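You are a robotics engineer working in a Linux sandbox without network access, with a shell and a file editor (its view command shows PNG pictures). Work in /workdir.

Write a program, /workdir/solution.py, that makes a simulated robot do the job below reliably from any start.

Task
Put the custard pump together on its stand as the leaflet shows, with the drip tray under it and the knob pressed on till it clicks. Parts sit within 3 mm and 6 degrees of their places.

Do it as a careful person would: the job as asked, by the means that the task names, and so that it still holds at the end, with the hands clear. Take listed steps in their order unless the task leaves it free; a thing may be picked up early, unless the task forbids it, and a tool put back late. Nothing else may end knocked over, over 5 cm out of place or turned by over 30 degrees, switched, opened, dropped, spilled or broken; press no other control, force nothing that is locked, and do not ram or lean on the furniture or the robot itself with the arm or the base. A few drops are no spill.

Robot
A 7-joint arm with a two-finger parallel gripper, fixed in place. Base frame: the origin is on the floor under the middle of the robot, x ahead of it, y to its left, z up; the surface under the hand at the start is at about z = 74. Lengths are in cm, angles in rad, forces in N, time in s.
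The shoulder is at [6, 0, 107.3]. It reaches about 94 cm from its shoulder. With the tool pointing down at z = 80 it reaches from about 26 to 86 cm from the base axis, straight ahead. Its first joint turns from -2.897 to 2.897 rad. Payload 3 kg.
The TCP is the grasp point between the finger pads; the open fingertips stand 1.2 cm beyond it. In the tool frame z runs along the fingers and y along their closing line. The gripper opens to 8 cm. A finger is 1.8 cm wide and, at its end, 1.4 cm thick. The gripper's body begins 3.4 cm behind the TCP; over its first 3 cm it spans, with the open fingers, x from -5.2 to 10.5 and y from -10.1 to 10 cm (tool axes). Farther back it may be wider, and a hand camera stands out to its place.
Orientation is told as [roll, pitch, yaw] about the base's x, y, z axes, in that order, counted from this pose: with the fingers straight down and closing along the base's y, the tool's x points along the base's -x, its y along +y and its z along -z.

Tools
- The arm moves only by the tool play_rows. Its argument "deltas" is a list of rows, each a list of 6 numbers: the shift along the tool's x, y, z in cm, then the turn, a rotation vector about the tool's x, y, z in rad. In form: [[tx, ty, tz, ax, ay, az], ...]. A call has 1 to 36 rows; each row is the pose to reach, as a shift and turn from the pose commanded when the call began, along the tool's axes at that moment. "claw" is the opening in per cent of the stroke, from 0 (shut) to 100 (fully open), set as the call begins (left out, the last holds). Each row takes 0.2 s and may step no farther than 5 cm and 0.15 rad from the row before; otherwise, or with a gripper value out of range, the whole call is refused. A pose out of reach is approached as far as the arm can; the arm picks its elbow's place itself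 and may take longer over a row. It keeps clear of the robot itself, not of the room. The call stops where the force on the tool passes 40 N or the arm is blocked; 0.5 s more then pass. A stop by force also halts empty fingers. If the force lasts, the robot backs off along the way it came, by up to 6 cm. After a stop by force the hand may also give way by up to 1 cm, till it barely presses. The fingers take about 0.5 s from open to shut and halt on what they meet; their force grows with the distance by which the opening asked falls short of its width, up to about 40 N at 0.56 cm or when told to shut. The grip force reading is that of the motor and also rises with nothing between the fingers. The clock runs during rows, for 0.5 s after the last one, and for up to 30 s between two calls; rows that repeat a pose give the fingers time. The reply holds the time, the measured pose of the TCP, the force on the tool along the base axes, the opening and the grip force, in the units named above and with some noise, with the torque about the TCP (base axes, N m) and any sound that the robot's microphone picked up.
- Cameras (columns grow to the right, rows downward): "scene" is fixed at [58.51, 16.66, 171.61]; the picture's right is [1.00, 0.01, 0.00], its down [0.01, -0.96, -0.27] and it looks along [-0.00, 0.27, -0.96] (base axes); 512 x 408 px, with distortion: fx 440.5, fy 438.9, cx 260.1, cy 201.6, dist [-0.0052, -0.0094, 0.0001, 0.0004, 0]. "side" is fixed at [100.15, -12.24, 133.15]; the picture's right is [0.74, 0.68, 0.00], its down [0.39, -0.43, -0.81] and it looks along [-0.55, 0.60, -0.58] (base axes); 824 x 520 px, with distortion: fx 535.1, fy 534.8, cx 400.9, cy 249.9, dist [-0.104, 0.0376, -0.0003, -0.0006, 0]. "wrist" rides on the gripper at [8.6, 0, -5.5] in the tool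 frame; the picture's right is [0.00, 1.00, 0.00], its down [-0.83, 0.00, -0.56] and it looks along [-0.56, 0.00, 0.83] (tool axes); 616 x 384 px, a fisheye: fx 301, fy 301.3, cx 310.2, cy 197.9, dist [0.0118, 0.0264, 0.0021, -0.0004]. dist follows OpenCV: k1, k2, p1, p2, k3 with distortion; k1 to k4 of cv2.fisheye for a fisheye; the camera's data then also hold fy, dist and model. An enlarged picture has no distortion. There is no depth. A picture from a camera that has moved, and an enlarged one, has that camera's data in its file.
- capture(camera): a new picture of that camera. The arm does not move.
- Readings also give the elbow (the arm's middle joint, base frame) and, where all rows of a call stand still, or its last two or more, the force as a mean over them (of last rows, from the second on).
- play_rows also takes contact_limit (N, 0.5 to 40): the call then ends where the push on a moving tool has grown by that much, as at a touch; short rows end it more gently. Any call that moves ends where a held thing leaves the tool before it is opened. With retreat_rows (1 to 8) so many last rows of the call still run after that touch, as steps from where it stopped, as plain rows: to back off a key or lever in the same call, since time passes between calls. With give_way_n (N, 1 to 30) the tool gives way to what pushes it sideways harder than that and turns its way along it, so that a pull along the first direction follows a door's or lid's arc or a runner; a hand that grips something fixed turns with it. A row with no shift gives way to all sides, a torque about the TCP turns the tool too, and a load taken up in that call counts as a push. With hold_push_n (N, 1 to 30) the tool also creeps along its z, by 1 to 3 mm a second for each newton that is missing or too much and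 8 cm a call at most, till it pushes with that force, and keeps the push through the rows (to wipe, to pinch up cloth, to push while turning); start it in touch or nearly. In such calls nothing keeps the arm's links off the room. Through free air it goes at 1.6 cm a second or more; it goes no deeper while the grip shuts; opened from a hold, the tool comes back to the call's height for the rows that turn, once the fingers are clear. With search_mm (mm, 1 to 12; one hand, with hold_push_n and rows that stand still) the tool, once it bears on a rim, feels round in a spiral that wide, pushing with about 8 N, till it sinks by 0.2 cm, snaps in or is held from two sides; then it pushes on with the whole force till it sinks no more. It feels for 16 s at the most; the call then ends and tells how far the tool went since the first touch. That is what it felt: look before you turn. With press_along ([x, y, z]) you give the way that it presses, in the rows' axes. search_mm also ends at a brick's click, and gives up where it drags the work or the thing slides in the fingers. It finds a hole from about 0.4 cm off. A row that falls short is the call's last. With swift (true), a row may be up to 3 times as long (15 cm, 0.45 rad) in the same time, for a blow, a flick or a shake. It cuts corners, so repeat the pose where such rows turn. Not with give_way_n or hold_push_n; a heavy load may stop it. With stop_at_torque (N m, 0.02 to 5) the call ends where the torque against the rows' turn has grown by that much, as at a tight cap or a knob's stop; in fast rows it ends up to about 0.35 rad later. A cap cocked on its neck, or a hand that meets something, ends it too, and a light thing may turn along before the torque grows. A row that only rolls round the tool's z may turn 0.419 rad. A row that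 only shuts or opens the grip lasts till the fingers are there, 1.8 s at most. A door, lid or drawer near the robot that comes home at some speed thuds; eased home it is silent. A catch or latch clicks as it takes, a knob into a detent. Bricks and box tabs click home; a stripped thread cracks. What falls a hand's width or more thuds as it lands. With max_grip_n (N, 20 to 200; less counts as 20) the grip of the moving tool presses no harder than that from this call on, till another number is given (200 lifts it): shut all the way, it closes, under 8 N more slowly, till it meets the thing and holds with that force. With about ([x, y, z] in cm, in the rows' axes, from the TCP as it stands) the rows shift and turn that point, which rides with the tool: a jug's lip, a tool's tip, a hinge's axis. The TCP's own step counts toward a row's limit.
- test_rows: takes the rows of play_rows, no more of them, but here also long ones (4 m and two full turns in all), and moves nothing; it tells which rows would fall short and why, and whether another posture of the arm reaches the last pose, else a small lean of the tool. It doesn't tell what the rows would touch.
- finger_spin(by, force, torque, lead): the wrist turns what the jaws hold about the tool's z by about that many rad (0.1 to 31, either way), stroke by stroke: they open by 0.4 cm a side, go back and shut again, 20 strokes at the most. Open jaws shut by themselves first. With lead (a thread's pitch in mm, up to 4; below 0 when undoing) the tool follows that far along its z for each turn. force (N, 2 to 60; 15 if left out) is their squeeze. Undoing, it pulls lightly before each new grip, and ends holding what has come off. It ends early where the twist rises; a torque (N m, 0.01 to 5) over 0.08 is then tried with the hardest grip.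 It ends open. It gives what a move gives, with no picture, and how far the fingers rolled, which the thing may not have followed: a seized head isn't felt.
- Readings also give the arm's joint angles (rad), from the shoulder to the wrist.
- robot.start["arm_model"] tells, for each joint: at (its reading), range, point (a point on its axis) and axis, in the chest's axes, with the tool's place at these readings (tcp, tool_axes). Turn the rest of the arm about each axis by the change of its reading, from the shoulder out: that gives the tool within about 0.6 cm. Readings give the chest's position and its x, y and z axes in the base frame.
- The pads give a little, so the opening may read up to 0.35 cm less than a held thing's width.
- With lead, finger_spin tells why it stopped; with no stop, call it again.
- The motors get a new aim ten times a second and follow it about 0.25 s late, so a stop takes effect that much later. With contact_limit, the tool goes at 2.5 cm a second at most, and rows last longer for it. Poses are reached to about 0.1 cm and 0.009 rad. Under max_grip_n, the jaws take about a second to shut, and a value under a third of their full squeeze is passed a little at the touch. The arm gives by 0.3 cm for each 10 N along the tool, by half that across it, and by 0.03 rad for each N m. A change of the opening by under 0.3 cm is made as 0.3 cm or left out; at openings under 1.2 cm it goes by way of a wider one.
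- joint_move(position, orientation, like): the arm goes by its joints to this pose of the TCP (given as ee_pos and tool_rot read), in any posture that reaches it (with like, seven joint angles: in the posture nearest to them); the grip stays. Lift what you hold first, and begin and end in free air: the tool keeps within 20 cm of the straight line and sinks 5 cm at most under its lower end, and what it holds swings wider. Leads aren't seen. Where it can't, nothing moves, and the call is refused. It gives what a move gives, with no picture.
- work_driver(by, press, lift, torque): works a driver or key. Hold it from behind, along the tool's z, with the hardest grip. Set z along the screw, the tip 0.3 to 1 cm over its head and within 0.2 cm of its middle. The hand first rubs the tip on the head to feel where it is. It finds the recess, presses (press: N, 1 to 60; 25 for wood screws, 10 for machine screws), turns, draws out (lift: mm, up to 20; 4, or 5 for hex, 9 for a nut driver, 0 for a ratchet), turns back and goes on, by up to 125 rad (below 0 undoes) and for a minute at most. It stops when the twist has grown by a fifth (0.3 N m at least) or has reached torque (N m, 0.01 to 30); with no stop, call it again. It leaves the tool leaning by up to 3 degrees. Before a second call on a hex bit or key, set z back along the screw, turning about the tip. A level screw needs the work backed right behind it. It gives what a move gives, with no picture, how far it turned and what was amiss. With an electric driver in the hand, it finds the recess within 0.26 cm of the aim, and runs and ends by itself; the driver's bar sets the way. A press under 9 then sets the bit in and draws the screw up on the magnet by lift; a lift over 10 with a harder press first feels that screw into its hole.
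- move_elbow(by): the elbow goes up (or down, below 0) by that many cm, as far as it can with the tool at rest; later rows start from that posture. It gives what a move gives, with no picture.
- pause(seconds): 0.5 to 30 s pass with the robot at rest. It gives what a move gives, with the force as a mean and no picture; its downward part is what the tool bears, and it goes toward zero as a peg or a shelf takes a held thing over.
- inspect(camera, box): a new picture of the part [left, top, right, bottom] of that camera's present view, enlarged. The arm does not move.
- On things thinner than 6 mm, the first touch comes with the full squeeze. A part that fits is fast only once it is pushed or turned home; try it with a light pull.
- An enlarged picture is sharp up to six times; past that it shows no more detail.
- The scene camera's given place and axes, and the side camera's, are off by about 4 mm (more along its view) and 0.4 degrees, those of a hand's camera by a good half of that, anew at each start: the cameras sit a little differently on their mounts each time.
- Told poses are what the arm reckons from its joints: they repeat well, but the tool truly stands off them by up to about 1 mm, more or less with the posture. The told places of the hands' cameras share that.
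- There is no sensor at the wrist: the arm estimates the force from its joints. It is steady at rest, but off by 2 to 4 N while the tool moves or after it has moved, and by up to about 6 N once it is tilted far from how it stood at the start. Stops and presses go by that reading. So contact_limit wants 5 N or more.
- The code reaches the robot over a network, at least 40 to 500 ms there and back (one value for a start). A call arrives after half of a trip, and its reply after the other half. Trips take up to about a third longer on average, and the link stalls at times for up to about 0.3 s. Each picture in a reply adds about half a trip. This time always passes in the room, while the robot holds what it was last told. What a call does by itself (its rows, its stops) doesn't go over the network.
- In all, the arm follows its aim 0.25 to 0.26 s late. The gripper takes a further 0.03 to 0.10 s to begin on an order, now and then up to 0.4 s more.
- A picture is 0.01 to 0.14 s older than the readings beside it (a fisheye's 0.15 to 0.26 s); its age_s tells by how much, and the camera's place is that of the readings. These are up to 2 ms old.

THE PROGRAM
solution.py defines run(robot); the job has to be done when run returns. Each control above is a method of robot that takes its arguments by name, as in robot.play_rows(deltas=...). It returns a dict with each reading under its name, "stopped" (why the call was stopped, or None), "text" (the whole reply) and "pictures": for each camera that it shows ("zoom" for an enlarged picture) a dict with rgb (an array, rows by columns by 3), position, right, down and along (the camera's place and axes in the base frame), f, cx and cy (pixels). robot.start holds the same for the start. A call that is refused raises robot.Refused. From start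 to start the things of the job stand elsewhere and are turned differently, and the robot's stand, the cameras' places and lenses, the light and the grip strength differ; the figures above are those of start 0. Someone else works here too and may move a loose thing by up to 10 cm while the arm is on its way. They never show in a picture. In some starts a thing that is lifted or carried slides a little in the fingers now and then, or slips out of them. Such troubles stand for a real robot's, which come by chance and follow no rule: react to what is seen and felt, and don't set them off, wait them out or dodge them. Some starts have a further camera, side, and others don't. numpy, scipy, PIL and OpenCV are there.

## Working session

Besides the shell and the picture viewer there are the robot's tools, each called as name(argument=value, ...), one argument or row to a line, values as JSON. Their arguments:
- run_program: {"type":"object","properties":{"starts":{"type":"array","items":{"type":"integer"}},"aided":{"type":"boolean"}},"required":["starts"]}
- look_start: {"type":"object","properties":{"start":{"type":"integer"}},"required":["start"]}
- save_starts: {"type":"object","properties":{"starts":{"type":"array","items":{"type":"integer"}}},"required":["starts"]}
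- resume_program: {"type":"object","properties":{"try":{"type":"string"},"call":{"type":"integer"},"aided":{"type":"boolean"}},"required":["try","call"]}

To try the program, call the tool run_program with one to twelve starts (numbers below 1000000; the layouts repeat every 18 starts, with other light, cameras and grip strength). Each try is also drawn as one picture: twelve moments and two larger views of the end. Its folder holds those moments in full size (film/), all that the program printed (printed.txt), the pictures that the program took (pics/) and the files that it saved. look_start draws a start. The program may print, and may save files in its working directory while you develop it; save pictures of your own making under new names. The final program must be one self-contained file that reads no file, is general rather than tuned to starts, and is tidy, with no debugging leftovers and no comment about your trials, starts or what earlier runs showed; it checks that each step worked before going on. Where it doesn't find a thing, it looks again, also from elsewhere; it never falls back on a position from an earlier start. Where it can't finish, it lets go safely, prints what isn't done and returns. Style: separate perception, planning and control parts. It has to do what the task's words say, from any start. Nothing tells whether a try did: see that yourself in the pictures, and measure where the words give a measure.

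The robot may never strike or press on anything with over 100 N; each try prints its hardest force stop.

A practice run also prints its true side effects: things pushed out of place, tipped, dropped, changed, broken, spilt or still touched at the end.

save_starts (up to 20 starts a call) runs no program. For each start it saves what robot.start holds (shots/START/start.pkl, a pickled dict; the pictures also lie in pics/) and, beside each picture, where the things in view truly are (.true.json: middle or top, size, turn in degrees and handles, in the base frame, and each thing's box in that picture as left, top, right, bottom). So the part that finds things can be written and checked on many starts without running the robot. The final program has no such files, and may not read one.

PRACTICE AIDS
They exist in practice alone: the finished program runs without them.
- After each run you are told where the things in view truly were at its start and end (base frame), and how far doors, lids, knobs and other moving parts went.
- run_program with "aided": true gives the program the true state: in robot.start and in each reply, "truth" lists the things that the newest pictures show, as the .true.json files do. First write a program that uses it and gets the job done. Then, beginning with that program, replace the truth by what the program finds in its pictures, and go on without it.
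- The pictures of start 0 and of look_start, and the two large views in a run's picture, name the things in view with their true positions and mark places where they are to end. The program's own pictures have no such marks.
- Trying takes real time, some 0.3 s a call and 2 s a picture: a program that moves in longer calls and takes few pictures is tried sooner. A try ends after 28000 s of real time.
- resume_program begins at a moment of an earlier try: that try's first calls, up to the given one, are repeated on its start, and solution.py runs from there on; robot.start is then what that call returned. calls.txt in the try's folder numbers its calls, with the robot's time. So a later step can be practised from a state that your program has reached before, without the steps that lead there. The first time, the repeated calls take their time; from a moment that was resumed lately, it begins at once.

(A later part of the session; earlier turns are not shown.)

```bash
cd /workdir && cat src/d_*.py src/e_*.py src/f_*.py src/g_*.py
```

```text
# ======================================================================================
# Perception: pictures and fitting shapes to their edges
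# ======================================================================================

class View:
    """A picture with its camera.

    `mount` corrects the told camera pose, in the camera's axes; `screens` is a shape that hides what is behind it.
    """

    def __init__(self, picture, mount=None):
        self.rgb = np.ascontiguousarray(picture["rgb"][..., :3])
        self.size = np.array(self.rgb.shape[1::-1])
        self.gain = float(np.clip(130 / (np.percentile(self.rgb[::8, ::8], 70) + 1), 1, 3))
        axes = np.column_stack([picture[name] for name in ("right", "down", "along")])
        self.told = pose(picture["position"], Rotation.from_matrix(axes).as_matrix())
        self.camera = self.told if mount is None else self.told @ mount
        self.focal = np.array([picture["f"], picture.get("fy", picture["f"])])
        self.middle = np.array([picture["cx"], picture["cy"]])
        self.lens = picture.get("model")
        self.dist = picture.get("dist")
        self.screens = None
        self._slopes = {}

    @property
    def eye(self):
        return self.camera[:3, 3]

    def pixels(self, local):
        """Pixels of points given in the camera's axes."""
        flat = local[..., :2] / np.maximum(local[..., 2:], 1e-3)
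        squared = np.sum(flat ** 2, axis=-1, keepdims=True)
        if self.lens == "fisheye":
            angle = np.arctan(np.sqrt(squared))
            bent = angle * (1 + sum(k * angle ** (2 * n + 2) for n, k in enumerate(self.dist)))
            flat = flat * bent / np.maximum(np.sqrt(squared), 1e-9)
        elif self.lens:
            k1, k2, p1, p2, k3 = self.dist
            squared = np.minimum(squared, 1.5)
            skew = np.array([p2, p1])
            flat = (flat * (1 + squared * (k1 + squared * (k2 + squared * k3)) + 2 * (flat @ skew)[..., None])
                    + skew * squared)
        return flat * self.focal + self.middle

    def project(self, points):
        return self.pixels(carry(inverse(self.camera), points))

    def shows(self, pixels, margin=2):
        return np.all((pixels >= margin) & (pixels <= self.size - 1 - margin), axis=-1)

    def scale(self, point):
        """Pixels per cm at a point."""
        return self.focal[0] / max(carry(inverse(self.camera), point)[2], 1.0)

    def softened(self, blur):
        """The picture blurred and, where it is dim, brightened."""
        return cv2.GaussianBlur(np.float32(self.rgb) * self.gain, (0, 0), blur)

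    def slopes(self, blur):
        """The colour gradient's second moments (xx, xy, yy) at each pixel."""
        blur = max(0.8, round(blur * 2) / 2)
        if blur not in self._slopes:
            soft = self.softened(blur)
            across = cv2.Sobel(soft, -1, 1, 0, scale=blur * 2.5 / 8)
            down = cv2.Sobel(soft, -1, 0, 1, scale=blur * 2.5 / 8)
            self._slopes[blur] = np.dstack([(across * across).mean(axis=2), (across * down).mean(axis=2),
                                            (down * down).mean(axis=2)])
        return self._slopes[blur]


def sample(image, pixels):
    """Image values at fractional pixels, given as a 2-D array of pairs."""
    pixels = np.float32(pixels)
    return cv2.remap(image, pixels[..., 0], pixels[..., 1], cv2.INTER_LINEAR, borderMode=cv2.BORDER_REPLICATE)


def hidden(points, eye, shape, depth=14.0):
    """Which points the shape hides from the eye."""
    steps = np.concatenate([np.arange(0.06, 1.0, 0.05), np.arange(1.0, depth, 0.12)])
    return shape.contains(points[:, None] + unit(eye - points)[:, None] * steps[:, None]).any(axis=1)


class Tracing:
    """The edges of a shape that one view shows, at a supposed pose of the shape."""

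    def __init__(self, view, shape, place, count=260):
        self.view = view
        eye = carry(inverse(place), view.eye)
        finest = 2.0 / view.scale(place[:3, 3])
        spacing = max(len(skeleton(shape)) * 0.35 / count, finest)
        for _ in range(2):
            points, directions = shape.edges(eye, spacing)
            shown = view.shows(view.project(carry(place, points)), 4)
            shown[shown] = ~hidden(points[shown], eye, shape)
            if view.screens is not None and shown.any():
                shown[shown] = ~hidden(carry(place, points[shown]), view.eye, view.screens, 25.0)
            self.points, self.directions = points[shown], directions[shown]
            if len(self.points) > 0.6 * count or spacing < 1.3 * finest:
                break
            spacing = max(spacing * max(len(self.points) / count, 0.15), finest)

    def pixels(self, place):
        return self.view.project(carry(place, self.points))

    def normals(self, place):
        along = unit(self.view.project(carry(place, self.points + 0.01 * self.directions)) - self.pixels(place))
        return along[:, ::-1] * [1, -1]

    def agreement(self, place, others, blur):
        """For each of the other poses, the mean sign of a matching edge under the traced points."""
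        if not len(self.points):
            return np.zeros(len(others))
        across, down = np.float32(self.normals(place)).T
        to_camera = inverse(self.view.camera) @ others
        local = self.points @ to_camera[:, :3, :3].transpose(0, 2, 1) + to_camera[:, None, :3, 3]
        xx, xy, yy = np.moveaxis(sample(self.view.slopes(blur), self.view.pixels(local)), -1, 0)
        strength = np.sqrt(xx + yy + 1e-6)
        aligned = (xx * across ** 2 + 2 * xy * across * down + yy * down ** 2) / strength ** 2
        return np.mean((aligned ** 4 - 0.27) * strength / (strength + 12), axis=1)

    def nearest_edges(self, place, reach):
        """Pixels, normals and weights of the best edge within reach of each traced point."""
        pixels, normals = self.pixels(place), self.normals(place)
        steps = np.arange(-np.ceil(reach) - 2, np.ceil(reach) + 2.1, 0.5)
        lines = pixels[:, None] + steps[:, None] * normals[:, None]
        soft = self.view.softened(0.7)
        beside = normals[:, None, ::-1] * [1, -1]
        colours = np.mean([sample(soft, lines + side * beside) for side in (-2, -1, 0, 1, 2)], axis=0)
        slope = np.sqrt(np.mean((colours[:, 4:] - colours[:, :-4]) ** 2, axis=2))
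        before, here, after = slope[:, :-2], slope[:, 1:-1], slope[:, 2:]
        steps = steps[3:-3]
        merit = np.where((here >= before) & (here > after), np.sqrt(here), 0) * np.exp(-(steps / reach) ** 2)
        best = (np.arange(len(pixels)), merit.argmax(axis=1))
        curve = np.minimum(before[best] - 2 * here[best] + after[best], -1e-6)
        offset = steps[best[1]] + np.clip(0.25 * (before[best] - after[best]) / curve, -0.5, 0.5)
        strength = np.where(merit[best] > 0, np.maximum(here[best] - 1.5, 0), 0)
        return pixels + offset[:, None] * normals, normals, strength / (strength + 6)


@dataclass
class Match:
    place: np.ndarray
    score: float


def nudged(place, frame, motion):
    """The pose after a small shift and turn (six numbers) in the axes of `frame`."""
    return frame @ pose(motion[:3], turn(motion[3:])) @ inverse(frame) @ place


def edge_pull(tracing, edges, place, frame, reach):
    """The normal equations of the small motion that brings traced points onto the edges found for them."""
    found, normals, weights = edges
    pixels = tracing.pixels(place)
    errors = np.sum((pixels - found) * normals, axis=1)
    slopes = np.array([np.sum((tracing.pixels(nudged(place, frame, 1e-4 * motion)) - pixels) * normals, axis=1) / 1e-4
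                       for motion in np.eye(6)])
    weighted = slopes * weights * 25 / len(pixels) / ((0.4 * reach) ** 2 + errors ** 2)
    return weighted @ slopes.T, -weighted @ errors


def polish(views, shape, start, slack, frame, reach=6.0):
    """Slides a shape onto the pictures' edges. `slack` is the spread allowed to each of its six motions."""
    slack, place, tracings = np.maximum(slack, 1e-6), start, []
    for stage, span in enumerate(np.maximum(reach * 0.62 ** np.arange(6), 2.0)):
        if stage % 2 == 0:
            tracings = [tracing for view in views if len((tracing := Tracing(view, shape, place)).points) >= 12]
        if not tracings:
            return Match(place, 0.0)
        edges = [tracing.nearest_edges(place, span) for tracing in tracings]
        for _ in range(3):
            stiffness, pull = map(sum, zip(*(edge_pull(*pair, place, frame, span) for pair in zip(tracings, edges))))
            moved = inverse(frame) @ place @ inverse(start) @ frame
            strain = np.clip(np.r_[moved[:3, 3], turn_vector(moved)] / slack, -30, 30)
            step = np.linalg.solve(stiffness * np.outer(slack, slack) + np.eye(6), pull * slack - strain)
            place = nudged(place, frame, step * slack)
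    scores = [tracing.agreement(place, place[None], np.clip(tracing.view.scale(place[:3, 3]) / 40, 1.0, 2.0))[0]
              for tracing in tracings]
    return Match(place, float(sum(scores) / len(views)))


def best_of(matches):
    return max(matches, key=lambda match: match.score)


def scan(views, shape, guesses, directions, span, keep=3, lifts=(0,), pitch=None):
    """Tries each guess on a grid of shifts along two directions, at each of the lifts.

    Gives the best poses and the grid's step in pixels.
    """
    scale = views[0].scale(guesses[0][:3, 3])
    count = int(span / pitch + 0.5 if pitch else np.clip(span * scale / 1.5, 2, 18 if len(guesses) < 4 else 9))
    steps = np.linspace(-span, span, 2 * count + 1)
    shifts = np.array(list(itertools.product(steps, steps, lifts))) @ np.vstack([directions, UP])
    step = span / count * scale
    found = []
    for guess in guesses:
        others = np.repeat(guess[None], len(shifts), axis=0)
        others[:, :3, 3] += shifts
        scores = sum(Tracing(view, shape, guess, 140 // len(views)).agreement(guess, others, max(0.6 * step, 1.0))
                     for view in views)
        for _ in range(2):
            best = scores.argmax()
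            found.append(Match(others[best].copy(), float(scores[best])))
            scores[np.linalg.norm(shifts - shifts[best], axis=1) < 2.5 * span / count] = -1
    return sorted(found, key=lambda match: -match.score)[:keep], step


def locate(view, shape, guesses, span, slack):
    """The best pose of a shape near the guesses, which may be off by `span` along the table."""
    found, step = scan([view], shape, guesses, np.eye(3)[:2], span)
    return best_of(polish([view], shape, match.place, slack, pose(middle_of(shape, match.place)), 2 + 1.5 * step)
                   for match in found)


def spun(place, turns):
    return [place @ upright(0, 0, 0, 2 * np.pi * index / turns) for index in range(turns)]


def calibrate(views, shape, places, level):
    """The hand camera's mount and the true pose of a round thing, from its views from several sides.

    The last number tells by how much the views still disagree.
    """
    start = pose([*np.median([place[:2, 3] for place in places], axis=0), level], places[0][:3, :3])
    spread = np.r_[np.full(3, 0.25), np.full(3, 0.004), 2.0, 2.0, 0.08, 0.004, np.full(3 * len(views), 0.035)]

    def unpack(values):
        return (pose(values[:3], turn(values[3:6])),
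                [shifted(start, values[6:9] + wobble) for wobble in values[10:].reshape(-1, 3)])

    values = np.zeros(len(spread))
    for reach in (5.0, 3.0, 2.0, 2.0):
        tracings = [Tracing(view, shape, place) for view, place in zip(views, places)]
        edges = [tracing.nearest_edges(place, reach) for tracing, place in zip(tracings, places)]

        def residuals(scaled):
            trial, spots = unpack(scaled * spread)
            errors = [scaled]
            for tracing, (found, normals, weights), spot in zip(tracings, edges, spots):
                local = carry(inverse(tracing.view.told @ trial) @ spot, tracing.points * (1 + scaled[9] * spread[9]))
                error = np.sum((tracing.view.pixels(local) - found) * normals, axis=1)
                errors.append(0.3 * weights * np.arcsinh(error / 0.7))
            return np.concatenate(errors)

        values = least_squares(residuals, values, max_nfev=30).x
        mount, places = unpack(values * spread)
        for view in views:
            view.camera = view.told @ mount
    return mount, shifted(start, (values * spread)[6:9]), np.abs((values * spread)[10:]).max()

# ======================================================================================
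# Perception: finding things anywhere on the table
# ======================================================================================

def ramp(values, low, high):
    return np.clip((values - low) / (high - low), 0, 1)


def colour_maps(rgb, grey):
    """For each pixel, how far it is of each colour, given the table's grey."""
    red, green, blue = np.moveaxis((np.float32(rgb) + 6) / (np.float32(grey) + 6), -1, 0)
    light = (red + green + blue) / 3
    redder, warmer, bluer = (red - green) / (red + green), (green - blue) / (green + blue), (blue - red) / (blue + red)
    plain = ramp(np.maximum(np.abs(redder), np.abs(warmer)), 0.17, 0.09)
    return {"blue": ramp(bluer, 0.05, 0.14) * ramp(warmer, 0.0, -0.04),
            "red": ramp(redder, 0.22, 0.36) * ramp(warmer - redder, 0.05, -0.1),
            "green": ramp(redder, -0.08, -0.2) * ramp(warmer, 0.04, 0.12),
            "yellow": ramp(warmer, 0.1, 0.25) * ramp(redder, 0.21, 0.15) * ramp(redder, -0.08, -0.02),
            "brown": ramp(warmer, 0.05, 0.15) * ramp(redder, 0.09, 0.16) * ramp(redder, 0.42, 0.34) * ramp(light, 1.15, 0.95),
            "white": ramp(light, 1.12, 1.35) * plain,
            "dark": ramp(light, 0.68, 0.42) * ramp(np.maximum(np.abs(red - green), np.abs(green - blue)), 0.2, 0.12),
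            "steel": ramp(np.abs(light - 0.95), 0.15, 0.4) * plain,
            "": np.zeros_like(light)}


class Overview:
    """One view of the table, laid out as a map round a centre."""

    CELL = 0.2

    def __init__(self, view, centre, radius, grey=None):
        self.view, self.open = view, np.ones(view.rgb.shape[:2], np.float32)
        steps = np.arange(-radius, radius, self.CELL)
        self.grid = np.dstack([*np.meshgrid(steps, steps), np.zeros((len(steps), len(steps)))]) + centre
        self.grey = self._table_grey() if grey is None else grey
        self.colours = colour_maps(view.rgb, self.grey)

    def _table_grey(self):
        pixels = self.view.project(self.grid[::4, ::4])
        shown = self.view.shows(pixels)
        colours = sample(self.view.rgb, pixels)[shown] if shown.any() else self.view.rgb[0]
        spread = np.ptp(np.float32(colours), axis=1) / (colours.max(axis=1) + 1.0)
        return np.median(colours[spread <= np.median(spread)], axis=0)

    def cover(self, shape, place):
        """Leaves the outline of a known thing out of later searches."""
        local = carry(inverse(self.view.camera) @ place, skeleton(shape))
        if np.sum(local[:, 2] > 1) > 2:
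            cv2.fillConvexPoly(self.open, cv2.convexHull(np.int32(self.view.pixels(local[local[:, 2] > 1]))), 0)

    def cover_balls(self, balls):
        for ball in balls:
            centre = np.int32(self.view.project(ball[:3])).tolist()
            cv2.circle(self.open, centre, int(ball[3] * self.view.scale(ball[:3])) + 1, 0, -1)

    def _disc(self, inner, outer):
        steps = np.arange(-np.ceil(outer / self.CELL), np.ceil(outer / self.CELL) + 1) * self.CELL
        across, along = np.meshgrid(steps, steps)
        radius = np.hypot(across, along)
        band = ramp(radius, inner - self.CELL, inner) * ramp(radius, outer + self.CELL / 2, outer - self.CELL / 2)
        return np.float32(band / band.sum()), np.arctan2(along, across)

    def likeness(self, look):
        """For each cell, how far the colours and edges there are those of `look`."""
        pixels = self.view.project(self.grid + look.height * UP)
        shown = sample(self.open, pixels) * self.view.shows(pixels)
        colour = sample(self.colours[look.colour], pixels) * shown
        beyond = look.outer * (1.65 if look.turns > 8 else 1.0) + 0.7
        score = (cv2.filter2D(colour, -1, self._disc(look.inner, look.outer)[0])
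                 - cv2.filter2D(colour, -1, self._disc(beyond, beyond + 0.9)[0]))
        if look.rim:
            flat = cv2.GaussianBlur(np.float32(sample(self.view.rgb, pixels)), (0, 0), 0.8)
            across, along = cv2.Sobel(flat, -1, 1, 0, scale=0.25), cv2.Sobel(flat, -1, 0, 1, scale=0.25)
            energy = (across ** 2 + along ** 2).mean(axis=2) + 60
            band, angle = self._disc(look.rim - 0.1, look.rim + 0.15)
            roundness = sum(cv2.filter2D(moment.mean(axis=2) / energy * shown, -1, band * wave(2 * angle))
                            for moment, wave in ((across ** 2 - along ** 2, np.cos), (2 * across * along, np.sin)))
            score += 0.8 * roundness * (ramp(score, 0.0, 0.25) if look.colour else 1)
        return score * self.view.shows(pixels)

    def _peaks(self, score, least, apart):
        """The score's peaks as (score, point), highest first."""
        size = 2 * int(apart / self.CELL) + 1
        peaks = (score > least) & (score >= cv2.dilate(score, np.ones((size, size), np.uint8)))
        return sorted(zip(score[peaks], self.grid[peaks]), key=lambda peak: -peak[0])

    def strays(self, kind, earlier=None):
        """Patches that have the kind's colour and size, however it lies, as (likeness, point).

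        What an earlier view showed too, or lies on a known thing, counts for less.
        """
        patch = self.colours[kind.rest.colour] * (0.35 + 0.65 * self.open)
        if earlier is not None:
            change = np.abs(self.view.softened(1.0) / (earlier.softened(1.0) + 8) - 0.95).max(axis=2)
            patch = patch * ramp(cv2.dilate(change, np.ones((3, 3), np.uint8)), 0.12, 0.3)
        radius = min(kind.look.outer + 0.3, 4.5)
        pixels = self.view.project(self.grid + min(radius, 2.5) * UP)
        patch = sample(patch, pixels) * self.view.shows(pixels)
        score = (cv2.filter2D(patch, -1, self._disc(0, radius)[0])
                 - cv2.filter2D(patch, -1, self._disc(radius + 1.5, radius + 3)[0]))
        return self._peaks(score, 0.08, radius + 1.5)

    def find(self, kind, count=3):
        """Upright places where the kind may stand, best first, scored by colour and edges."""
        matches = []
        for likeness, point in self._peaks(self.likeness(kind.look), 0.2, max(kind.look.outer, 1.5))[:count]:
            turns = kind.look.turns if kind.look.turns > 8 else 1
            slack = np.array([1, 1, 0, 0, 0, 0.2 * (turns > 1)])
            match = locate(self.view, kind.shape, spun(upright(*point), turns), 2.6 if turns > 1 else 0.5, slack)
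            matches.append(Match(match.place, 0.5 * likeness + match.score))
        return sorted(matches, key=lambda match: -match.score)

    def find_leaflet(self, near):
        """The leaflet that faces the robot's side of the table from behind the point `near`."""
        width, length = LEAFLET_SIZE
        foot, side = np.linspace(-0.48, 0.48, 25) * width, np.linspace(0.03, 0.6, 7) * length
        border = np.r_[np.c_[foot, 0 * foot], np.c_[0 * side - width / 2, side], np.c_[0 * side + width / 2, side]]
        inward = np.r_[np.tile([0, 1], (25, 1)), np.tile([1, 0], (7, 1)), np.tile([-1, 0], (7, 1))]
        face = LEAFLET.members[0][1]
        inside, outside = (carry(face, np.c_[border + sign * inward, np.zeros(len(border))]) for sign in (0.9, -0.9))
        white = cv2.GaussianBlur(self.colours["white"], (0, 0), 0.5 * self.view.scale(near))
        offsets = np.array([(x, y, 0) for x in np.arange(-24, 24.1, 1.2) for y in np.arange(5, 45, 0.7)])
        best = Match(np.eye(4), -1.0)
        for yaw in heading(near) - np.pi / 2 + np.radians(np.arange(-70, 71, 3)):
            frame = upright(*near, yaw)
            pixels = [self.view.project(carry(frame, offsets[:, None] + points)) for points in (inside, outside)]
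            shown = self.view.shows(pixels[0]) & self.view.shows(pixels[1])
            scores = np.mean((sample(white, pixels[0]) - sample(white, pixels[1])) * shown, axis=1)
            if scores.max() > best.score:
                best = Match(frame @ pose(offsets[scores.argmax()]), float(scores.max()))
        refined = polish([self.view], LEAFLET, best.place, np.array([1, 1, 0, 0, 0, 0.05]), best.place)
        return Match(refined.place, best.score)



# ======================================================================================
# What is known of the table
# ======================================================================================

@dataclass
class Load:
    """A part in the hand, with its pose in the tool's axes and how the hand camera last saw it there."""

    kind: Kind
    hold: Hold
    place: np.ndarray
    seen: Match = None

    def shape(self):
        """The part's shape; a soft one is squashed between the pads."""
        if not self.hold.squeeze_to:
            return self.kind.shape
        squash = np.diag([1, self.hold.squeeze_to / 2 / self.kind.shape.radius, 1, 1])
        spin = pose(rotation=self.place[:3, :3])
        return Built((self.kind.shape, spin.T @ squash @ spin))

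    def balls(self):
        points = carry(self.place, skeleton(self.kind.shape))
        return np.c_[points, np.full(len(points), 0.05)]


@dataclass
class Table:
    """The table's height, each thing's place, the parts fitted so far and what else stands there.

    `ground` lists points where things have stood, which are therefore on the table.
    """

    level: float
    places: dict
    fitted: list
    others: list
    ground: list

    def solids(self, without=()):
        return [(kind.shape, place) for kind, place in self.places.items() if kind not in without] + self.others

    def centre(self):
        return self.places[STAND][:3, 3]

    def loose(self):
        return [kind for kind in STEPS if kind in self.places and kind not in self.fitted]

    def next_part(self):
        return STEPS[len(self.fitted)]

    def on_pump(self, kind):
        return np.linalg.norm((self.places[kind] - self.seat(kind))[:2, 3]) < 3

    def underneath(self, kind):
        """The point that a part rests on, below its anchor."""
        place = self.places[kind]
        height = place[2, 3] if is_upright(place) else lowest(kind.shape, place)
        return np.r_[carry(place, kind.rest.anchor * UP)[:2], max(height, self.level)]

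    def base_of(self, kind):
        """The kind that a part is put on or in."""
        return next(other for other in (STAND, *STEPS) if other.name == kind.seat.onto)

    def seat(self, kind):
        """The part's place in the finished pump."""
        stand, base = self.places[STAND], self.base_of(kind)
        if kind is TRAY:
            return stand @ pose((HOLE[0], HOLE[1], kind.seat.height))
        x, y = self.places[base][:2, 3] if base in self.fitted else carry(stand, HOLE)[:2]
        return upright(x, y, stand[2, 3] + kind.seat.height)

    def at_step(self, kind):
        """The table as it will be when this part's turn has come."""
        earlier = list(STEPS[:STEPS.index(kind)])
        seats = {part: self.seat(part) for part in earlier if part not in self.fitted}
        return replace(self, places=self.places | seats, fitted=earlier)

    def with_place(self, kind, place):
        return replace(self, places=self.places | {kind: place})

    def without(self, kind):
        return replace(self, places={other: place for other, place in self.places.items() if other is not kind})

    def shift(self, shift):
        self.level += shift[2]
        self.places = {kind: shifted(place, shift) for kind, place in self.places.items()}
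        self.others = [(shape, shifted(place, shift)) for shape, place in self.others]

    def move_stand(self, place):
        """The fitted parts go along with the stand."""
        motion = place @ inverse(self.places[STAND])
        for kind in (STAND, *self.fitted):
            self.places[kind] = motion @ self.places[kind]
```

```bash
cd /workdir && cat src/h_*.py src/k_*.py
```

```text
# ======================================================================================
# Perception: taking pictures and measuring single things
# ======================================================================================

class Eyes:
    """The cameras, with the corrections found for their mounts."""

    def __init__(self, robot, arm):
        self.robot, self.arm = robot, arm
        self.lenses = robot.start["pictures"]
        self.mounts = {camera: np.eye(4) for camera in self.lenses}
        self.fixed = [camera for camera in ("scene", "side") if camera in self.lenses]
        self.on_tool = inverse(arm.tool) @ View(self.lenses["wrist"]).told

    def lens(self, camera, tool=None):
        """A view without a fresh picture, for working out what a camera would show."""
        view = View(self.lenses[camera], self.mounts[camera])
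        if camera == "wrist":
            view.camera = (self.arm.tool if tool is None else tool) @ self.on_tool @ self.mounts[camera]
        return view

    def hand_lens(self, tool):
        return self.lens("wrist", tool)

    def zoom(self, camera, points, margin, solids=()):
        """An enlarged view of points, with a margin in cm round them; solids and fingers may hide some of it."""
        lens, centre = self.lens(camera), np.mean(points, axis=0)
        pixels = np.clip(lens.project(points), 0, lens.size)
        low, high = pixels.min(axis=0), pixels.max(axis=0)
        half = np.clip((high - low).max() / 2 + margin * lens.scale(centre), 24, lens.size.min() / 2)
        middle = np.clip((low + high) / 2, half, lens.size - half)
        box = np.int32(np.r_[middle - half, middle + half]).tolist()
        view = View(self.robot.inspect(camera=camera, box=box)["pictures"]["zoom"], self.mounts[camera])
        ray = centre + np.outer(np.arange(0, 25, 1.5), unit(view.eye - centre))
        near = [(shape, place) for shape, place in [*solids, *finger_screens(self.arm.width, self.arm.tool)]
                if shape.distance(carry(inverse(place), ray)).min() < 7.5]
        view.screens = Built(*near) if near else None
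        return view

    def close(self, camera, shape, place, margin, solids=()):
        return self.zoom(camera, carry(place, skeleton(shape)), margin, solids)

    def realign(self, camera, shift):
        """Corrects a fixed camera whose findings were off by a shift."""
        view = self.lens(camera)
        self.mounts[camera] = inverse(view.told) @ shifted(view.camera, shift)

    def overview(self, camera, centre, radius, solids):
        """A fresh map of the table without what the robot and the known solids hide."""
        view = View(self.robot.capture(camera=camera)["pictures"][camera], self.mounts[camera])
        overview, tool = Overview(view, centre, radius), self.arm.tool
        if camera != "wrist":
            overview.cover_balls(np.vstack([Posture(tool[None]).balls()[0], placed(hand_balls(STROKE), tool[None])[0]]))
        for shape, place in solids + finger_screens(self.arm.width, tool):
            overview.cover(shape, place)
        return overview

    def find(self, camera, overview, kind, before=None):
        """Where the kind stands, or None. A new place has to hold up in an enlarged picture."""
        matches = [match for match in overview.find(kind) if match.score > 0.7 * kind.look.least]
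        if matches and before is not None and same_place(kind, matches[0].place, before):
            return before
        confirmed = []
        for match in matches:
            if match.score > matches[0].score - 0.2 or not confirmed:
                view = self.close(camera, kind.shape, match.place, 2.5)
                near = Overview(view, match.place[:3, 3], 4 + 2 * kind.look.outer, overview.grey)
                least = max([kind.look.least] + [found.score for rival in rivals_of(kind) for found in near.find(rival, 1)
                                                 if gap(found.place, match.place)[0] < 2.5])
                confirmed += [found for found in near.find(kind, 1) if found.score > least]
        return best_of(confirmed).place if confirmed else None

    def find_in_holder(self, camera, holder):
        """The plunger's place in either of the holder's pockets, or None."""
        places = [place @ pose(POCKET) for place in spun(holder, 2)]
        view = self.zoom(camera, np.vstack([carry(place, skeleton(PLUNGER.shape)) for place in places]), 1.5)
        matches = []
        for place in places:
            view.screens = Built((HOLDER.shape, place @ pose(-POCKET)))
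            matches.append(measure_resting(view, PLUNGER, place, 0.3))
        best = best_of(matches)
        return upright(*best.place[:3, 3], heading(best.place[:3, 3] - holder[:3, 3])) if best.score > 0.15 else None


def rivals_of(kind):
    """The other kinds that it could be taken for."""
    return [other for other in (*STEPS, TARTLET) if other is not kind and other.look.colour == kind.look.colour
            and abs(other.look.outer - kind.look.outer) < 1.5]


def same_place(kind, first, second):
    distance, angle = gap(first, second)
    return distance < 0.9 and lean(second) < 0.2 and (kind is not TRAY or angle < 0.1)


def clear_score(kind):
    """The score of a fit that leaves no doubt; the spring's thin turns never score as well as solid edges."""
    return 0.19 if kind is SPRING else 0.3


def measure_resting(view, kind, place, span):
    """Fits a thing that rests as it did at a place, but may have been shifted along the table."""
    spinning = kind is SPRING and is_upright(place)
    turning = 0.4 if spinning else 0.1 * (kind.look.turns > 1 or not is_upright(place))
    return locate(view, kind.shape, spun(place, 8 if spinning else 1), span, np.array([1, 1, 0.03, 0, 0, turning]))


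def measure_fallen(views, kind, point, level):
    """Fits a part that may stand or lie in any way near a point, also with one end on something low."""
    rough = kind.shape.sleeve() if kind is SPRING else kind.shape
    step = min(0.26, 0.6 / np.linalg.norm(skeleton(rough) - kind.rest.anchor * UP, axis=1).max())
    slack = np.array([0.5, 0.5, 0.3, 0.15, 0.15, 0.15])
    matches = []
    for angle in np.radians(kind.rest.leans):
        aslant = 0 < angle < np.pi
        guesses = [resting(kind, point, angle + tip, yaw) for tip in ((0, -1.2 * step, 1.2 * step) if aslant else (0,))
                   for yaw in np.arange(0, 2 * np.pi, step if aslant or kind is TRAY else 7)]
        found, reach = scan(views, rough, guesses, np.eye(3)[:2], 3.0, keep=6, lifts=(0, 0.7, 1.4), pitch=0.3)
        for match in found:
            match = polish(views, rough, match.place, slack, pose(middle_of(rough, match.place)), 2 + 1.5 * reach)
            matches.append(Match(match.place, match.score - 0.3 * max(level - 0.15 - lowest(rough, match.place), 0)))
    best = best_of(matches)
    place = min(ends(kind, best.place), key=lean)
    if lean(place) < 0.07 and place[2, 3] < level + 0.25:
        place = upright(*middle_of(rough, place)[:2], level, heading(place[:, 0])) @ pose(-bounds(rough)[0] * [1, 1, 0])
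    if kind is SPRING:
        return best_of(polish(views, kind.shape, start, np.array([0.1, 0.1, 0.15, 0.02, 0.02, 0.4]), start)
                       for start in spun(place, 8))
    return Match(place, best.score)


def measure_held(view, load, tool):
    """Fits a part in the hand, which may have slid along the pads or swung between them."""
    shape = load.shape()
    if load.seen is None:
        return polish([view], shape, tool @ load.place, np.array([0.1, 0.1, 0.1, 0.01, 0.012, 0.004]), tool, 12.0)
    start, sagging = tool @ load.seen.place, load.kind is HOPPER
    near = polish([view], shape, start, np.array([0.1, 0.01, 0.1, 0.01 * sagging, 0.012, 0]), tool, 12.0)
    if near.score > 0.85 * load.seen.score:
        return near
    guesses = [nudged(shifted(start, -0.6 * UP), tool, np.array([0, 0, 0, sag, swing, 0]))
               for sag in ((0, -0.06, 0.06) if sagging else (0,)) for swing in (0, -0.12, 0.12, -0.3, 0.3, -0.5, 0.5)]
    found, step = scan([view], shape, guesses, tool[:3, [0, 2]].T, 1.4, keep=4)
    slack = np.array([0.4, 0.02 + 0.1 * sagging, 0.4, 0.05 * sagging, 0.1, 0.03 * sagging])
    far = best_of(polish([view], shape, match.place, slack, tool, 2 + 1.5 * step) for match in found)
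    return far if far.score > near.score + 0.03 else near


def measure_seated(view, kind, seat):
    """Fits a part that is at its seat or has stuck on the way there."""
    if kind is TRAY:
        on_rails = [nudged(seat, seat, np.array([0, 0, 0.3, 0, roll, 0])) for roll in (-0.075, 0.075)]
        found, step = scan([view], kind.shape, [seat, *on_rails], seat[:3, :2].T, 0.8, keep=6)
        slack = np.array([0.2, 0.2, 0.05, 0.02, 0.01, 0.03])
    else:
        leaning = 0.1 if kind is PLUNGER else 0.0
        places = np.array([nudged(seat, seat, np.array([0, 0, rise, x, y, 0]))
                           for x, y in itertools.product(np.arange(-leaning, leaning + 0.01, 0.02), repeat=2)
                           for rise in np.arange(-0.2, kind.seat.travel + 0.5, 0.08)])
        scores = Tracing(view, kind.shape, seat).agreement(seat, places, 3.0)
        found, step = [Match(places[scores.argmax()], 0.0), Match(seat, 0.0)], 4.0
        slack = np.array([0.08, 0.08, 0.3, 0.04, 0.04, 0])
    return best_of(polish([view], kind.shape, match.place, slack, pose(match.place[:3, 3]), 2 + 1.5 * step)
                   for match in found)


def measure_rod(view, place):
    """Fits the plunger, which may lean about its foot."""
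    foot = pose(place[:3, 3])
    guesses = np.array([foot @ pose(rotation=turn([x, y, 0]))
                        for x, y in itertools.product(np.arange(-0.12, 0.13, 0.01), repeat=2)])
    start = guesses[Tracing(view, PLUNGER.shape, foot).agreement(foot, guesses, 4.0).argmax()]
    return polish([view], PLUNGER.shape, start, np.array([0.1, 0.1, 0.03, 0.05, 0.05, 0]), foot, 10.0)


def colour_shares(view, colour, place, radii):
    """For circles round a pose's z axis, how much of each shows a colour."""
    rays = np.array([spot[:3, 0] for spot in spun(place, 36)])
    pixels = view.project(place[:3, 3] + np.array(radii)[:, None, None] * rays)
    return sample(colour_maps(view.rgb, np.full(3, 100))[colour], pixels).mean(axis=1)


def ring_is_at(view, place):
    return colour_shares(view, "red", place @ pose(0.5 * UP), [1.55])[0] > 0.3


def spring_is_in(view, barrel):
    """Whether the barrel's mouth shows green, with none of it standing over the rim."""
    *mouth, rim = colour_shares(view, "green", barrel @ pose(BARREL.shape.height * UP), [0.4, 0.7, 1.0, 1.55])
    return np.mean(mouth) > 0.3 and rim < 0.1


# ======================================================================================
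# Planning: clearances, routes, grasps and ways into the seats
# ======================================================================================

AMPLE = 2.5
HOVER = 4.0
LOOK_HEIGHT = 7.0
AWKWARD = 18.0
TILTS = np.radians([0, 10, -10, 18, -18, 26, -26, 34, -34, 42, -42, 48, -48])
TRAY_WAYS = [[(0, -7.6, HOVER), (0, -7.6, 0.03), (0, 0.08, 0.03)]] + [
    [(x, y, height + HOVER), (x, y, height), (0, -0.7, height), (0, -0.7, 0.03), (0, 0.08, 0.03)]
    for x, y, height in ((0, -7.2, 1.6), (0, -7.2, 3.0), (7, -0.7, 1.2), (-7, -0.7, 1.2), (7, -0.7, 3.0), (-7, -0.7, 3.0))]


@dataclass
class Choice:
    """Tool poses to pass through and how awkward they are; for a grasp, also the load that it gives."""

    cost: float
    tools: np.ndarray = None
    load: Load = None


def gaps(balls, solids, level):
    """For the table and each solid, and for each pose, the least gap that the balls leave."""
    centres, radii = balls[..., :3], balls[..., 3]
    least = [(centres[..., 2] - radii).min(axis=1) - level]
    for shape, place in solids:
        middle, half = bounds(shape)
        local = carry(inverse(place), centres)
        near = np.all(np.abs(local - middle) < half + (radii + AMPLE)[..., None], axis=-1)
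        room = np.full(radii.shape, AMPLE)
        room[near] = shape.distance(local[near]) - radii[near]
        least.append(room.min(axis=1))
    return np.minimum(least, AMPLE)


def robot_gaps(table, tools, opening, load=None):
    hand = hand_balls(round(opening, 1))
    balls = [placed(hand if load is None else np.vstack([hand, load.balls()]), tools),
             Posture(tools).balls() + [0, 0, 0, 1.0]]
    return gaps(np.concatenate(balls, axis=1), table.solids(), table.level)


def strain(tools):
    """How hard each pose is on the arm; infinite where it cannot be taken."""
    posture = Posture(tools)
    roll, bend, twist = posture.joints[:, 4:].T
    tilt = np.arccos(np.clip(-tools[:, 2, 2], -1, 1))
    possible = ((posture.spare > 0.3) & (posture.spare < 46) & (np.abs(roll) < 1.1) & (bend > -0.4)
                & (np.abs(twist - TWIST_MIDDLE) < TWIST_SPAN) & (tilt < 1.15))
    cost = (0.6 * np.maximum(2.5 - posture.spare, 0) ** 2 + 2 * roll ** 2 + 0.1 * twist ** 2
            + 30 * np.maximum(tilt - 0.8, 0) ** 2)
    return np.where(possible, cost, np.inf)


def easiest(table, options, opening, load=None):
    """The least awkward of several options, each a series of tool poses."""
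    options = np.array(options)
    costs = strain(options.reshape(-1, 4, 4)).reshape(options.shape[:2]).max(axis=1)
    options, costs = options[np.isfinite(costs)], costs[np.isfinite(costs)]
    if not len(options):
        return Choice(np.inf)
    room = robot_gaps(table, options.reshape(-1, 4, 4), opening, load).reshape(-1, *options.shape[:2]).min(axis=2)
    costs = np.where(room.min(axis=0) >= 0, costs + np.sum(np.maximum(1.8 - room, 0) ** 2, axis=0), np.inf)
    return Choice(costs.min(), options[costs.argmin()])


def within_reach(tools, spare=0.8):
    """The poses, drawn toward the robot as far as needed."""
    tools = np.array(tools)
    for _ in range(4):
        lacking = np.maximum(spare - Posture(tools).spare, 0)[:, None]
        tools[:, :3, 3] -= lacking * unit((tools[:, :3, 3] - SHOULDER) * [1, 1, 0])
    return tools


def to_polar(tool):
    """Azimuth, radius, height, two angles of lean and the wrist's twist."""
    offset = tool[:3, 3] - SHOULDER
    local = turn(-heading(offset) * UP) @ tool[:3, :3]
    swing = turn_onto(-UP, local[:, 2])
    twist, joint = -heading(-(swing.T @ local)[:, 0]), Posture(tool[None]).joints[0, 6]
    return np.r_[heading(offset), np.hypot(*offset[:2]), tool[2, 3], turn_vector(swing)[:2],
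                 joint + wrap(twist - joint)]


def from_polar(values):
    azimuth, radius, height, lean_x, lean_y, twist = values
    spin = turn(azimuth * UP)
    return pose(SHOULDER * [1, 1, 0] + spin @ [radius, 0, height],
                spin @ turn([lean_x, lean_y, 0]) @ tool_rotation(-twist))


def route(table, start, goal, opening, load=None):
    """Three legs of tool poses from start to goal: up as far as needed, round the robot's axis, and down."""
    first, last = to_polar(start), to_polar(goal)
    spare = min(0.8, *Posture(np.array([start, goal])).spare)
    best = Choice(np.inf)
    for detour, rise, pull in sorted((rise + pull, rise, pull) for rise in np.arange(0, 33, 2.5) for pull in (0, 8, 18)):
        if 0.4 * detour >= best.cost:
            break
        high = [np.r_[end[0], max(end[1] - pull, min(end[1], 38)), max(first[2], last[2]) + rise, end[3:]]
                for end in (first, last)]
        knots = np.array([first, *high, last])
        counts = np.int32(np.linalg.norm(np.diff(knots, axis=0) * [70, 1, 1, 14, 14, 14], axis=1) / 1.8) + 1
        tools = within_reach([start] + [from_polar(near + share * (far - near))
                                        for near, far, count in zip(knots, knots[1:], counts)
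                                        for share in np.arange(1, count + 1) / count], spare)
        room = robot_gaps(table, tools, opening, load)
        cost = 0.4 * detour + np.sum((AMPLE - room[1:]) ** 2)
        if np.all(room >= np.minimum(room[:, :1], 0) - 0.05) and cost < best.cost:
            best = Choice(cost, np.split(tools[1:], np.cumsum(counts)[:2]))
    if best.tools is None:
        raise Trouble("there is no clear route for the arm")
    return best.tools


def parking_poses(table, eye):
    """High poses beside the work from which the arm hides little of it from an eye, best first."""
    centre = table.centre()
    points = np.array([centre + (x, y, 0) for x in range(-36, 37, 6) for y in range(-36, 37, 6)
                       if np.hypot(x, y) < 37 and 40 < np.linalg.norm((centre + (x, y, 0) - SHOULDER)[:2]) < 88])
    azimuths = heading(centre - SHOULDER) + np.array([-1.0, -0.7, -0.35, 0, 0.35, 0.7, 1.0])
    tools = np.array([from_polar([azimuth, radius, table.level + 32, 0, 0, 0]) for azimuth in azimuths for radius in (32, 42)])
    balls, rays = Posture(tools).balls(), unit(points - eye)
    offsets = balls[:, :, None, :3] - eye
    hides = np.linalg.norm(offsets - dot(offsets, rays) * rays, axis=-1) < balls[:, :, 3:] + 6
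    costs = hides.any(axis=1).mean(axis=1) + 0.001 * np.linalg.norm(tools[:, :3, 3] - centre, axis=1)
    first = tools[costs.argmin()]
    return first, tools[np.argmin(costs + (np.linalg.norm(tools[:, :3, 3] - first[:3, 3], axis=1) < 25))]


def lookouts(table):
    """Poses from which the hand camera looks down on the table, part by part."""
    azimuth = heading(table.centre() - SHOULDER)
    return [from_polar([azimuth + aside, 48, table.level + 32, 0, 0, 0]) for aside in (0, 0.4, -0.4)]


def calibration_poses(table, kind):
    """Poses that show a thing to the hand camera from all round and in several parts of its picture."""
    over = table.places[kind][:3, 3] + (LOOK_HEIGHT + 4) * UP
    azimuth = heading(over - SHOULDER)
    views = ((1.2, 0, 0), (0, 0, 0), (0, 0, 10), (0, 0, -10), (0, -0.45, 0), (-1.6, 0, 0), (-3.1, 0, 0))
    return [easiest(table, [[pose(over + lift * UP, tool_rotation(azimuth - twist, tilt)) @ pose((0, aside, 0))]
                            for lift in (0, 3, 6, 10)], STROKE) for twist, tilt, aside in views]


def viewing_poses(table, kind, point, lens_at):
    """Two poses from which the hand camera sees, from different sides, a part that may rest at a point."""
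    over = point + max(2 * bounds(kind.shape)[1][2] + 5, 11) * UP
    points = np.array([carry(place, [1.5, 0, 1]) for place in spun(pose(point), 8)])
    solids, choices = Built(*table.solids()), []
    for yaw in heading(point - SHOULDER) + np.arange(-1.6, 3.3, 0.4):
        tools = within_reach([pose(over + lift * UP, tool_rotation(yaw)) for lift in (0, 4, 8, 13)])
        choice = easiest(table, tools[:, None], STROKE)
        if np.isfinite(choice.cost):
            lens = lens_at(choice.tools[0])
            unseen = hidden(points, lens.eye, solids, 25.0) | ~lens.shows(lens.project(points), 30)
            choices.append((choice.cost + 30 * unseen.mean(), unit(lens.eye - point), choice.tools[0]))
    pairs = [(first[0] + second[0] + 25 * first[1] @ second[1], first[2], second[2])
             for first, second in itertools.combinations(choices, 2)]
    return min(pairs, key=lambda pair: pair[0])[1:] if pairs else ()


def tip_reach(tilt):
    """How far below the pads' pivot the fingers end when the tool is tilted."""
    return (FINGERTIP - PAD_PIVOT) * np.cos(tilt) + FINGER_HALF_WIDTH * abs(np.sin(tilt))


def grip_of(kind, tilt, flip):
    """The tool's pose in an upright part's axes. The fingers reach no deeper for a tilt."""
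    rotation = tool_rotation(np.pi / 2 * (kind is TRAY) + flip, tilt)
    return pose(kind.hold.point + (tip_reach(tilt) - FINGERTIP) * UP, rotation) @ pose(-PAD_PIVOT * UP)


def alike(kind, place):
    """The poses in which a part would fill the same room."""
    return [place] if kind is TRAY else spun(place, 24)


def along(tool, offsets, spacing=2.0):
    """The tool shifted through a series of offsets, with poses in between."""
    offsets = np.array(offsets, float)
    points = [offsets[0]] + [near + share * (far - near) for near, far in zip(offsets, offsets[1:])
                             for share in np.linspace(0, 1, int(np.linalg.norm(far - near) / spacing) + 2)[1:]]
    return np.array([shifted(tool, point) for point in points])


def way_in(table, load):
    """How to bring a held part into its seat: the tool's poses from the hover to the release."""
    kind, seat = load.kind, table.seat(load.kind)
    if kind is not TRAY:
        offsets = np.outer([kind.seat.travel + HOVER, kind.seat.drop], UP)
        return easiest(table, [along(goal @ inverse(load.place), offsets, 2.5) for goal in alike(kind, seat)],
                       load.hold.opening)
    tool, best = seat @ inverse(load.place), Choice(np.inf)
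    for rank, way in enumerate(TRAY_WAYS):
        offsets = np.array(way) @ seat[:3, :3].T
        tools = along(tool, offsets)
        around = table.without(STAND)
        cost = 5 * (rank > 0) + rank / 2 + easiest(table, [tools], load.hold.opening).cost + easiest(around, [tools], 0.0, load).cost
        if cost < best.cost:
            best = Choice(cost, np.array([shifted(tool, offset) for offset in offsets]))
    return best


def sighting_pose(table, load, opening, hover, lens_at, points):
    """A pose near the hover from which the hand camera sees the points past the held part."""
    back = -unit(hover[:3, 0] * [1, 1, 0])
    best = Choice(np.inf, hover)
    shifts = [away * back + aside * np.cross(UP, back) + lift * UP for away, aside, lift in
              itertools.product((0, 2, 4, 6, 8, 11, 15), (0, 5, -5, 10, -10, 15, -15), (0, 2.5, 5, 9, 13))]
    for shift in sorted(shifts, key=np.linalg.norm):
        tool, cost = shifted(hover, shift), 0.3 * np.linalg.norm(shift)
        if cost >= best.cost:
            break
        lens = lens_at(tool)
        screens = Built((load.kind.shape, tool @ load.place), *finger_screens(opening, tool))
        cost += 30 * np.mean(hidden(points, lens.eye, screens, 25.0) | ~lens.shows(lens.project(points), 8))
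        cost += 20 * max(0.65 - unit(lens.eye - points.mean(axis=0))[2], 0)
        if cost < best.cost and np.isfinite(easiest(table, [[tool]], opening, load).cost):
            best = Choice(cost, tool)
    return best.tools


def way_down(table, load, spot):
    """How to put a held part on the table at a spot."""
    held = load.place if is_upright(spot) else squared(load.place, np.array([0, 1, 0]))
    return easiest(table, [along(goal @ inverse(held), np.outer([HOVER, 0], UP)) for goal in alike(load.kind, spot)],
                   load.hold.opening)


def upright_grips(kind, place):
    """For each way to take a standing part: its price, the load, and the options from the look at it down."""
    for tilt, flip in itertools.product(TILTS, (0, np.pi) if any(kind.hold.point[:2]) else (0,)):
        grip = grip_of(kind, tilt, flip)
        yield (14 * tilt ** 2 + 3 * abs(tilt), Load(kind, kind.hold, inverse(grip)),
               [along(spot @ grip, np.outer([LOOK_HEIGHT, 0], UP), 2.5) for spot in alike(kind, place)])


def fallen_grips(kind, place, level):
    """The same for a part that lies or stands on its head; the fingers close along the table."""
    for tilt, hold, end, side, depth in itertools.product(TILTS, kind.rest.holds, ends(kind, place), (0, np.pi), (1.0, 0.6)):
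        yaw = heading(end[:, 2])
        point = carry(squared(end, turn(yaw * UP)[:, 1]), hold.point)
        bite = min(depth + 0.2 * abs(np.sin(tilt)), point[2] - level - 0.22)
        if bite < 0.5 or (depth < 1 and bite < depth):
            continue
        rotation = tool_rotation(yaw + side + np.pi / 2 * hold.endwise, tilt)
        tool = pose(point + (tip_reach(tilt) - bite) * UP, rotation) @ pose(-PAD_PIVOT * UP)
        load = Load(kind, hold, inverse(tool) @ end)
        tools = [spot @ inverse(load.place) for spot in spun(end, 12 if lean(end) > np.pi - 0.2 else 1)]
        yield (3 * tilt ** 2 + 6 * max(1 - bite, 0) + 2 * hold.endwise, load,
               [along(tool, np.outer([-LOOK_HEIGHT, 0], tool[:3, 2]), 2.5) for tool in tools])


def grasp(table, kind, onward):
    """The best grasp of a loose part; `onward` prices what follows with that load."""
    best, rest, place = Choice(np.inf), table.without(kind), table.places[kind]
    for price, load, options in upright_grips(kind, place) if is_upright(place) else fallen_grips(kind, place, table.level):
        if price < best.cost and price + (taking := easiest(table, options, load.hold.opening)).cost < best.cost:
            cost = price + taking.cost + onward(rest, load).cost
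            if cost < best.cost:
                best = Choice(cost, taking.tools, load)
    return best


def free_points(table, kind, radius):
    """Points among the things on the table with a radius free round them, nearest and roomiest first."""
    solids = table.without(kind).solids()
    corners = np.vstack([carry(place, skeleton(shape)) for shape, place in solids])
    hull = cv2.convexHull(np.float32(np.vstack([corners[corners[:, 2] < table.level + 2.6, :2], table.ground])))
    low, high = hull.min(axis=(0, 1)), hull.max(axis=(0, 1))
    points = np.array([(x, y, table.level) for x in np.arange(low[0], high[0], 2.5) for y in np.arange(low[1], high[1], 2.5)
                       if cv2.pointPolygonTest(hull, (float(x), float(y)), True) > 0.5 * radius + 1])
    room = np.min([shape.distance(carry(inverse(place), points + 0.7 * UP)) for shape, place in solids], axis=0)
    reach = np.linalg.norm((points - SHOULDER)[:, :2], axis=1)
    cost = (0.1 * np.linalg.norm(points - table.places[kind][:3, 3], axis=1) + np.maximum(radius + 7 - room, 0)
            + 0.5 * np.maximum(np.abs(reach - 60) - 12, 0))
    return [points[index] for index in np.argsort(cost)[:12] if room[index] > radius + 1.5]


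def standing_spots(table, kind):
    middle, half = bounds(kind.shape)
    yaws = heading(table.seat(kind)[:, 0]) + np.array([0, 0.9, -0.9] if kind is TRAY else [0])
    return [upright(*point, yaw) @ pose(-middle * [1, 1, 0])
            for point in free_points(table, kind, 0.8 * np.linalg.norm(half[:2])) for yaw in yaws]


def lying_spots(table, kind):
    """Free places for a part on its side; one that stands on its head may be let go before it is quite there."""
    leans = [angle for angle in kind.rest.leans if 0 < angle < 120] + [103] * (lean(table.places[kind]) > 2.5)
    places = [(point, resting(kind, point, np.radians(angle), yaw)) for angle in leans
              for point in free_points(table, kind, bounds(kind.shape)[1].max() + 3)[::3]
              for yaw in np.arange(8) * np.pi / 4]
    return [shifted(place, (point - middle_of(kind.shape, place)) * [1, 1, 0]) for point, place in places]


def fitting_cost(table, kind):
    return grasp(table.at_step(kind), kind, way_in).cost


def graspable(table, kind):
    return np.isfinite(grasp(table, kind, lambda rest, load: Choice(0.0)).cost)


def set_aside(table, moved, for_kind):
    """A spot for one part that makes another (or itself) easy to fit, or None."""
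    if graspable(table, moved):
        for spot in standing_spots(table, moved) + ([] if is_upright(table.places[moved]) else lying_spots(table, moved)):
            after = table.with_place(moved, spot)
            possible = fitting_cost(after, moved) < AWKWARD and (moved is for_kind or graspable(after, for_kind))
            if possible and np.isfinite(grasp(table, moved, lambda rest, load: way_down(rest, load, spot)).cost):
                return spot
    return None


def preparation(table, kind):
    """The part and spot of a move that should come before this part is fitted, or None."""
    for later in table.loose():
        then = table.at_step(later)
        for other in then.loose()[1:]:
            then = then.without(other)
        if later is not kind and not graspable(then, later) and (spot := set_aside(table, later, later)) is not None:
            return later, spot
    if fitting_cost(table, kind) < AWKWARD:
        return None
    sites = [table.places[kind][:3, 3], table.seat(kind)[:3, 3]]
    for moved in sorted(table.loose(), key=lambda other: np.linalg.norm(sites - table.places[other][:3, 3], axis=1).min()):
        helps = moved is kind or graspable(table.without(moved), kind) and not graspable(table, kind)
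        if (helps or fitting_cost(table.without(moved), kind) < AWKWARD) and (spot := set_aside(table, moved, kind)) is not None:
            return moved, spot
    return None
```

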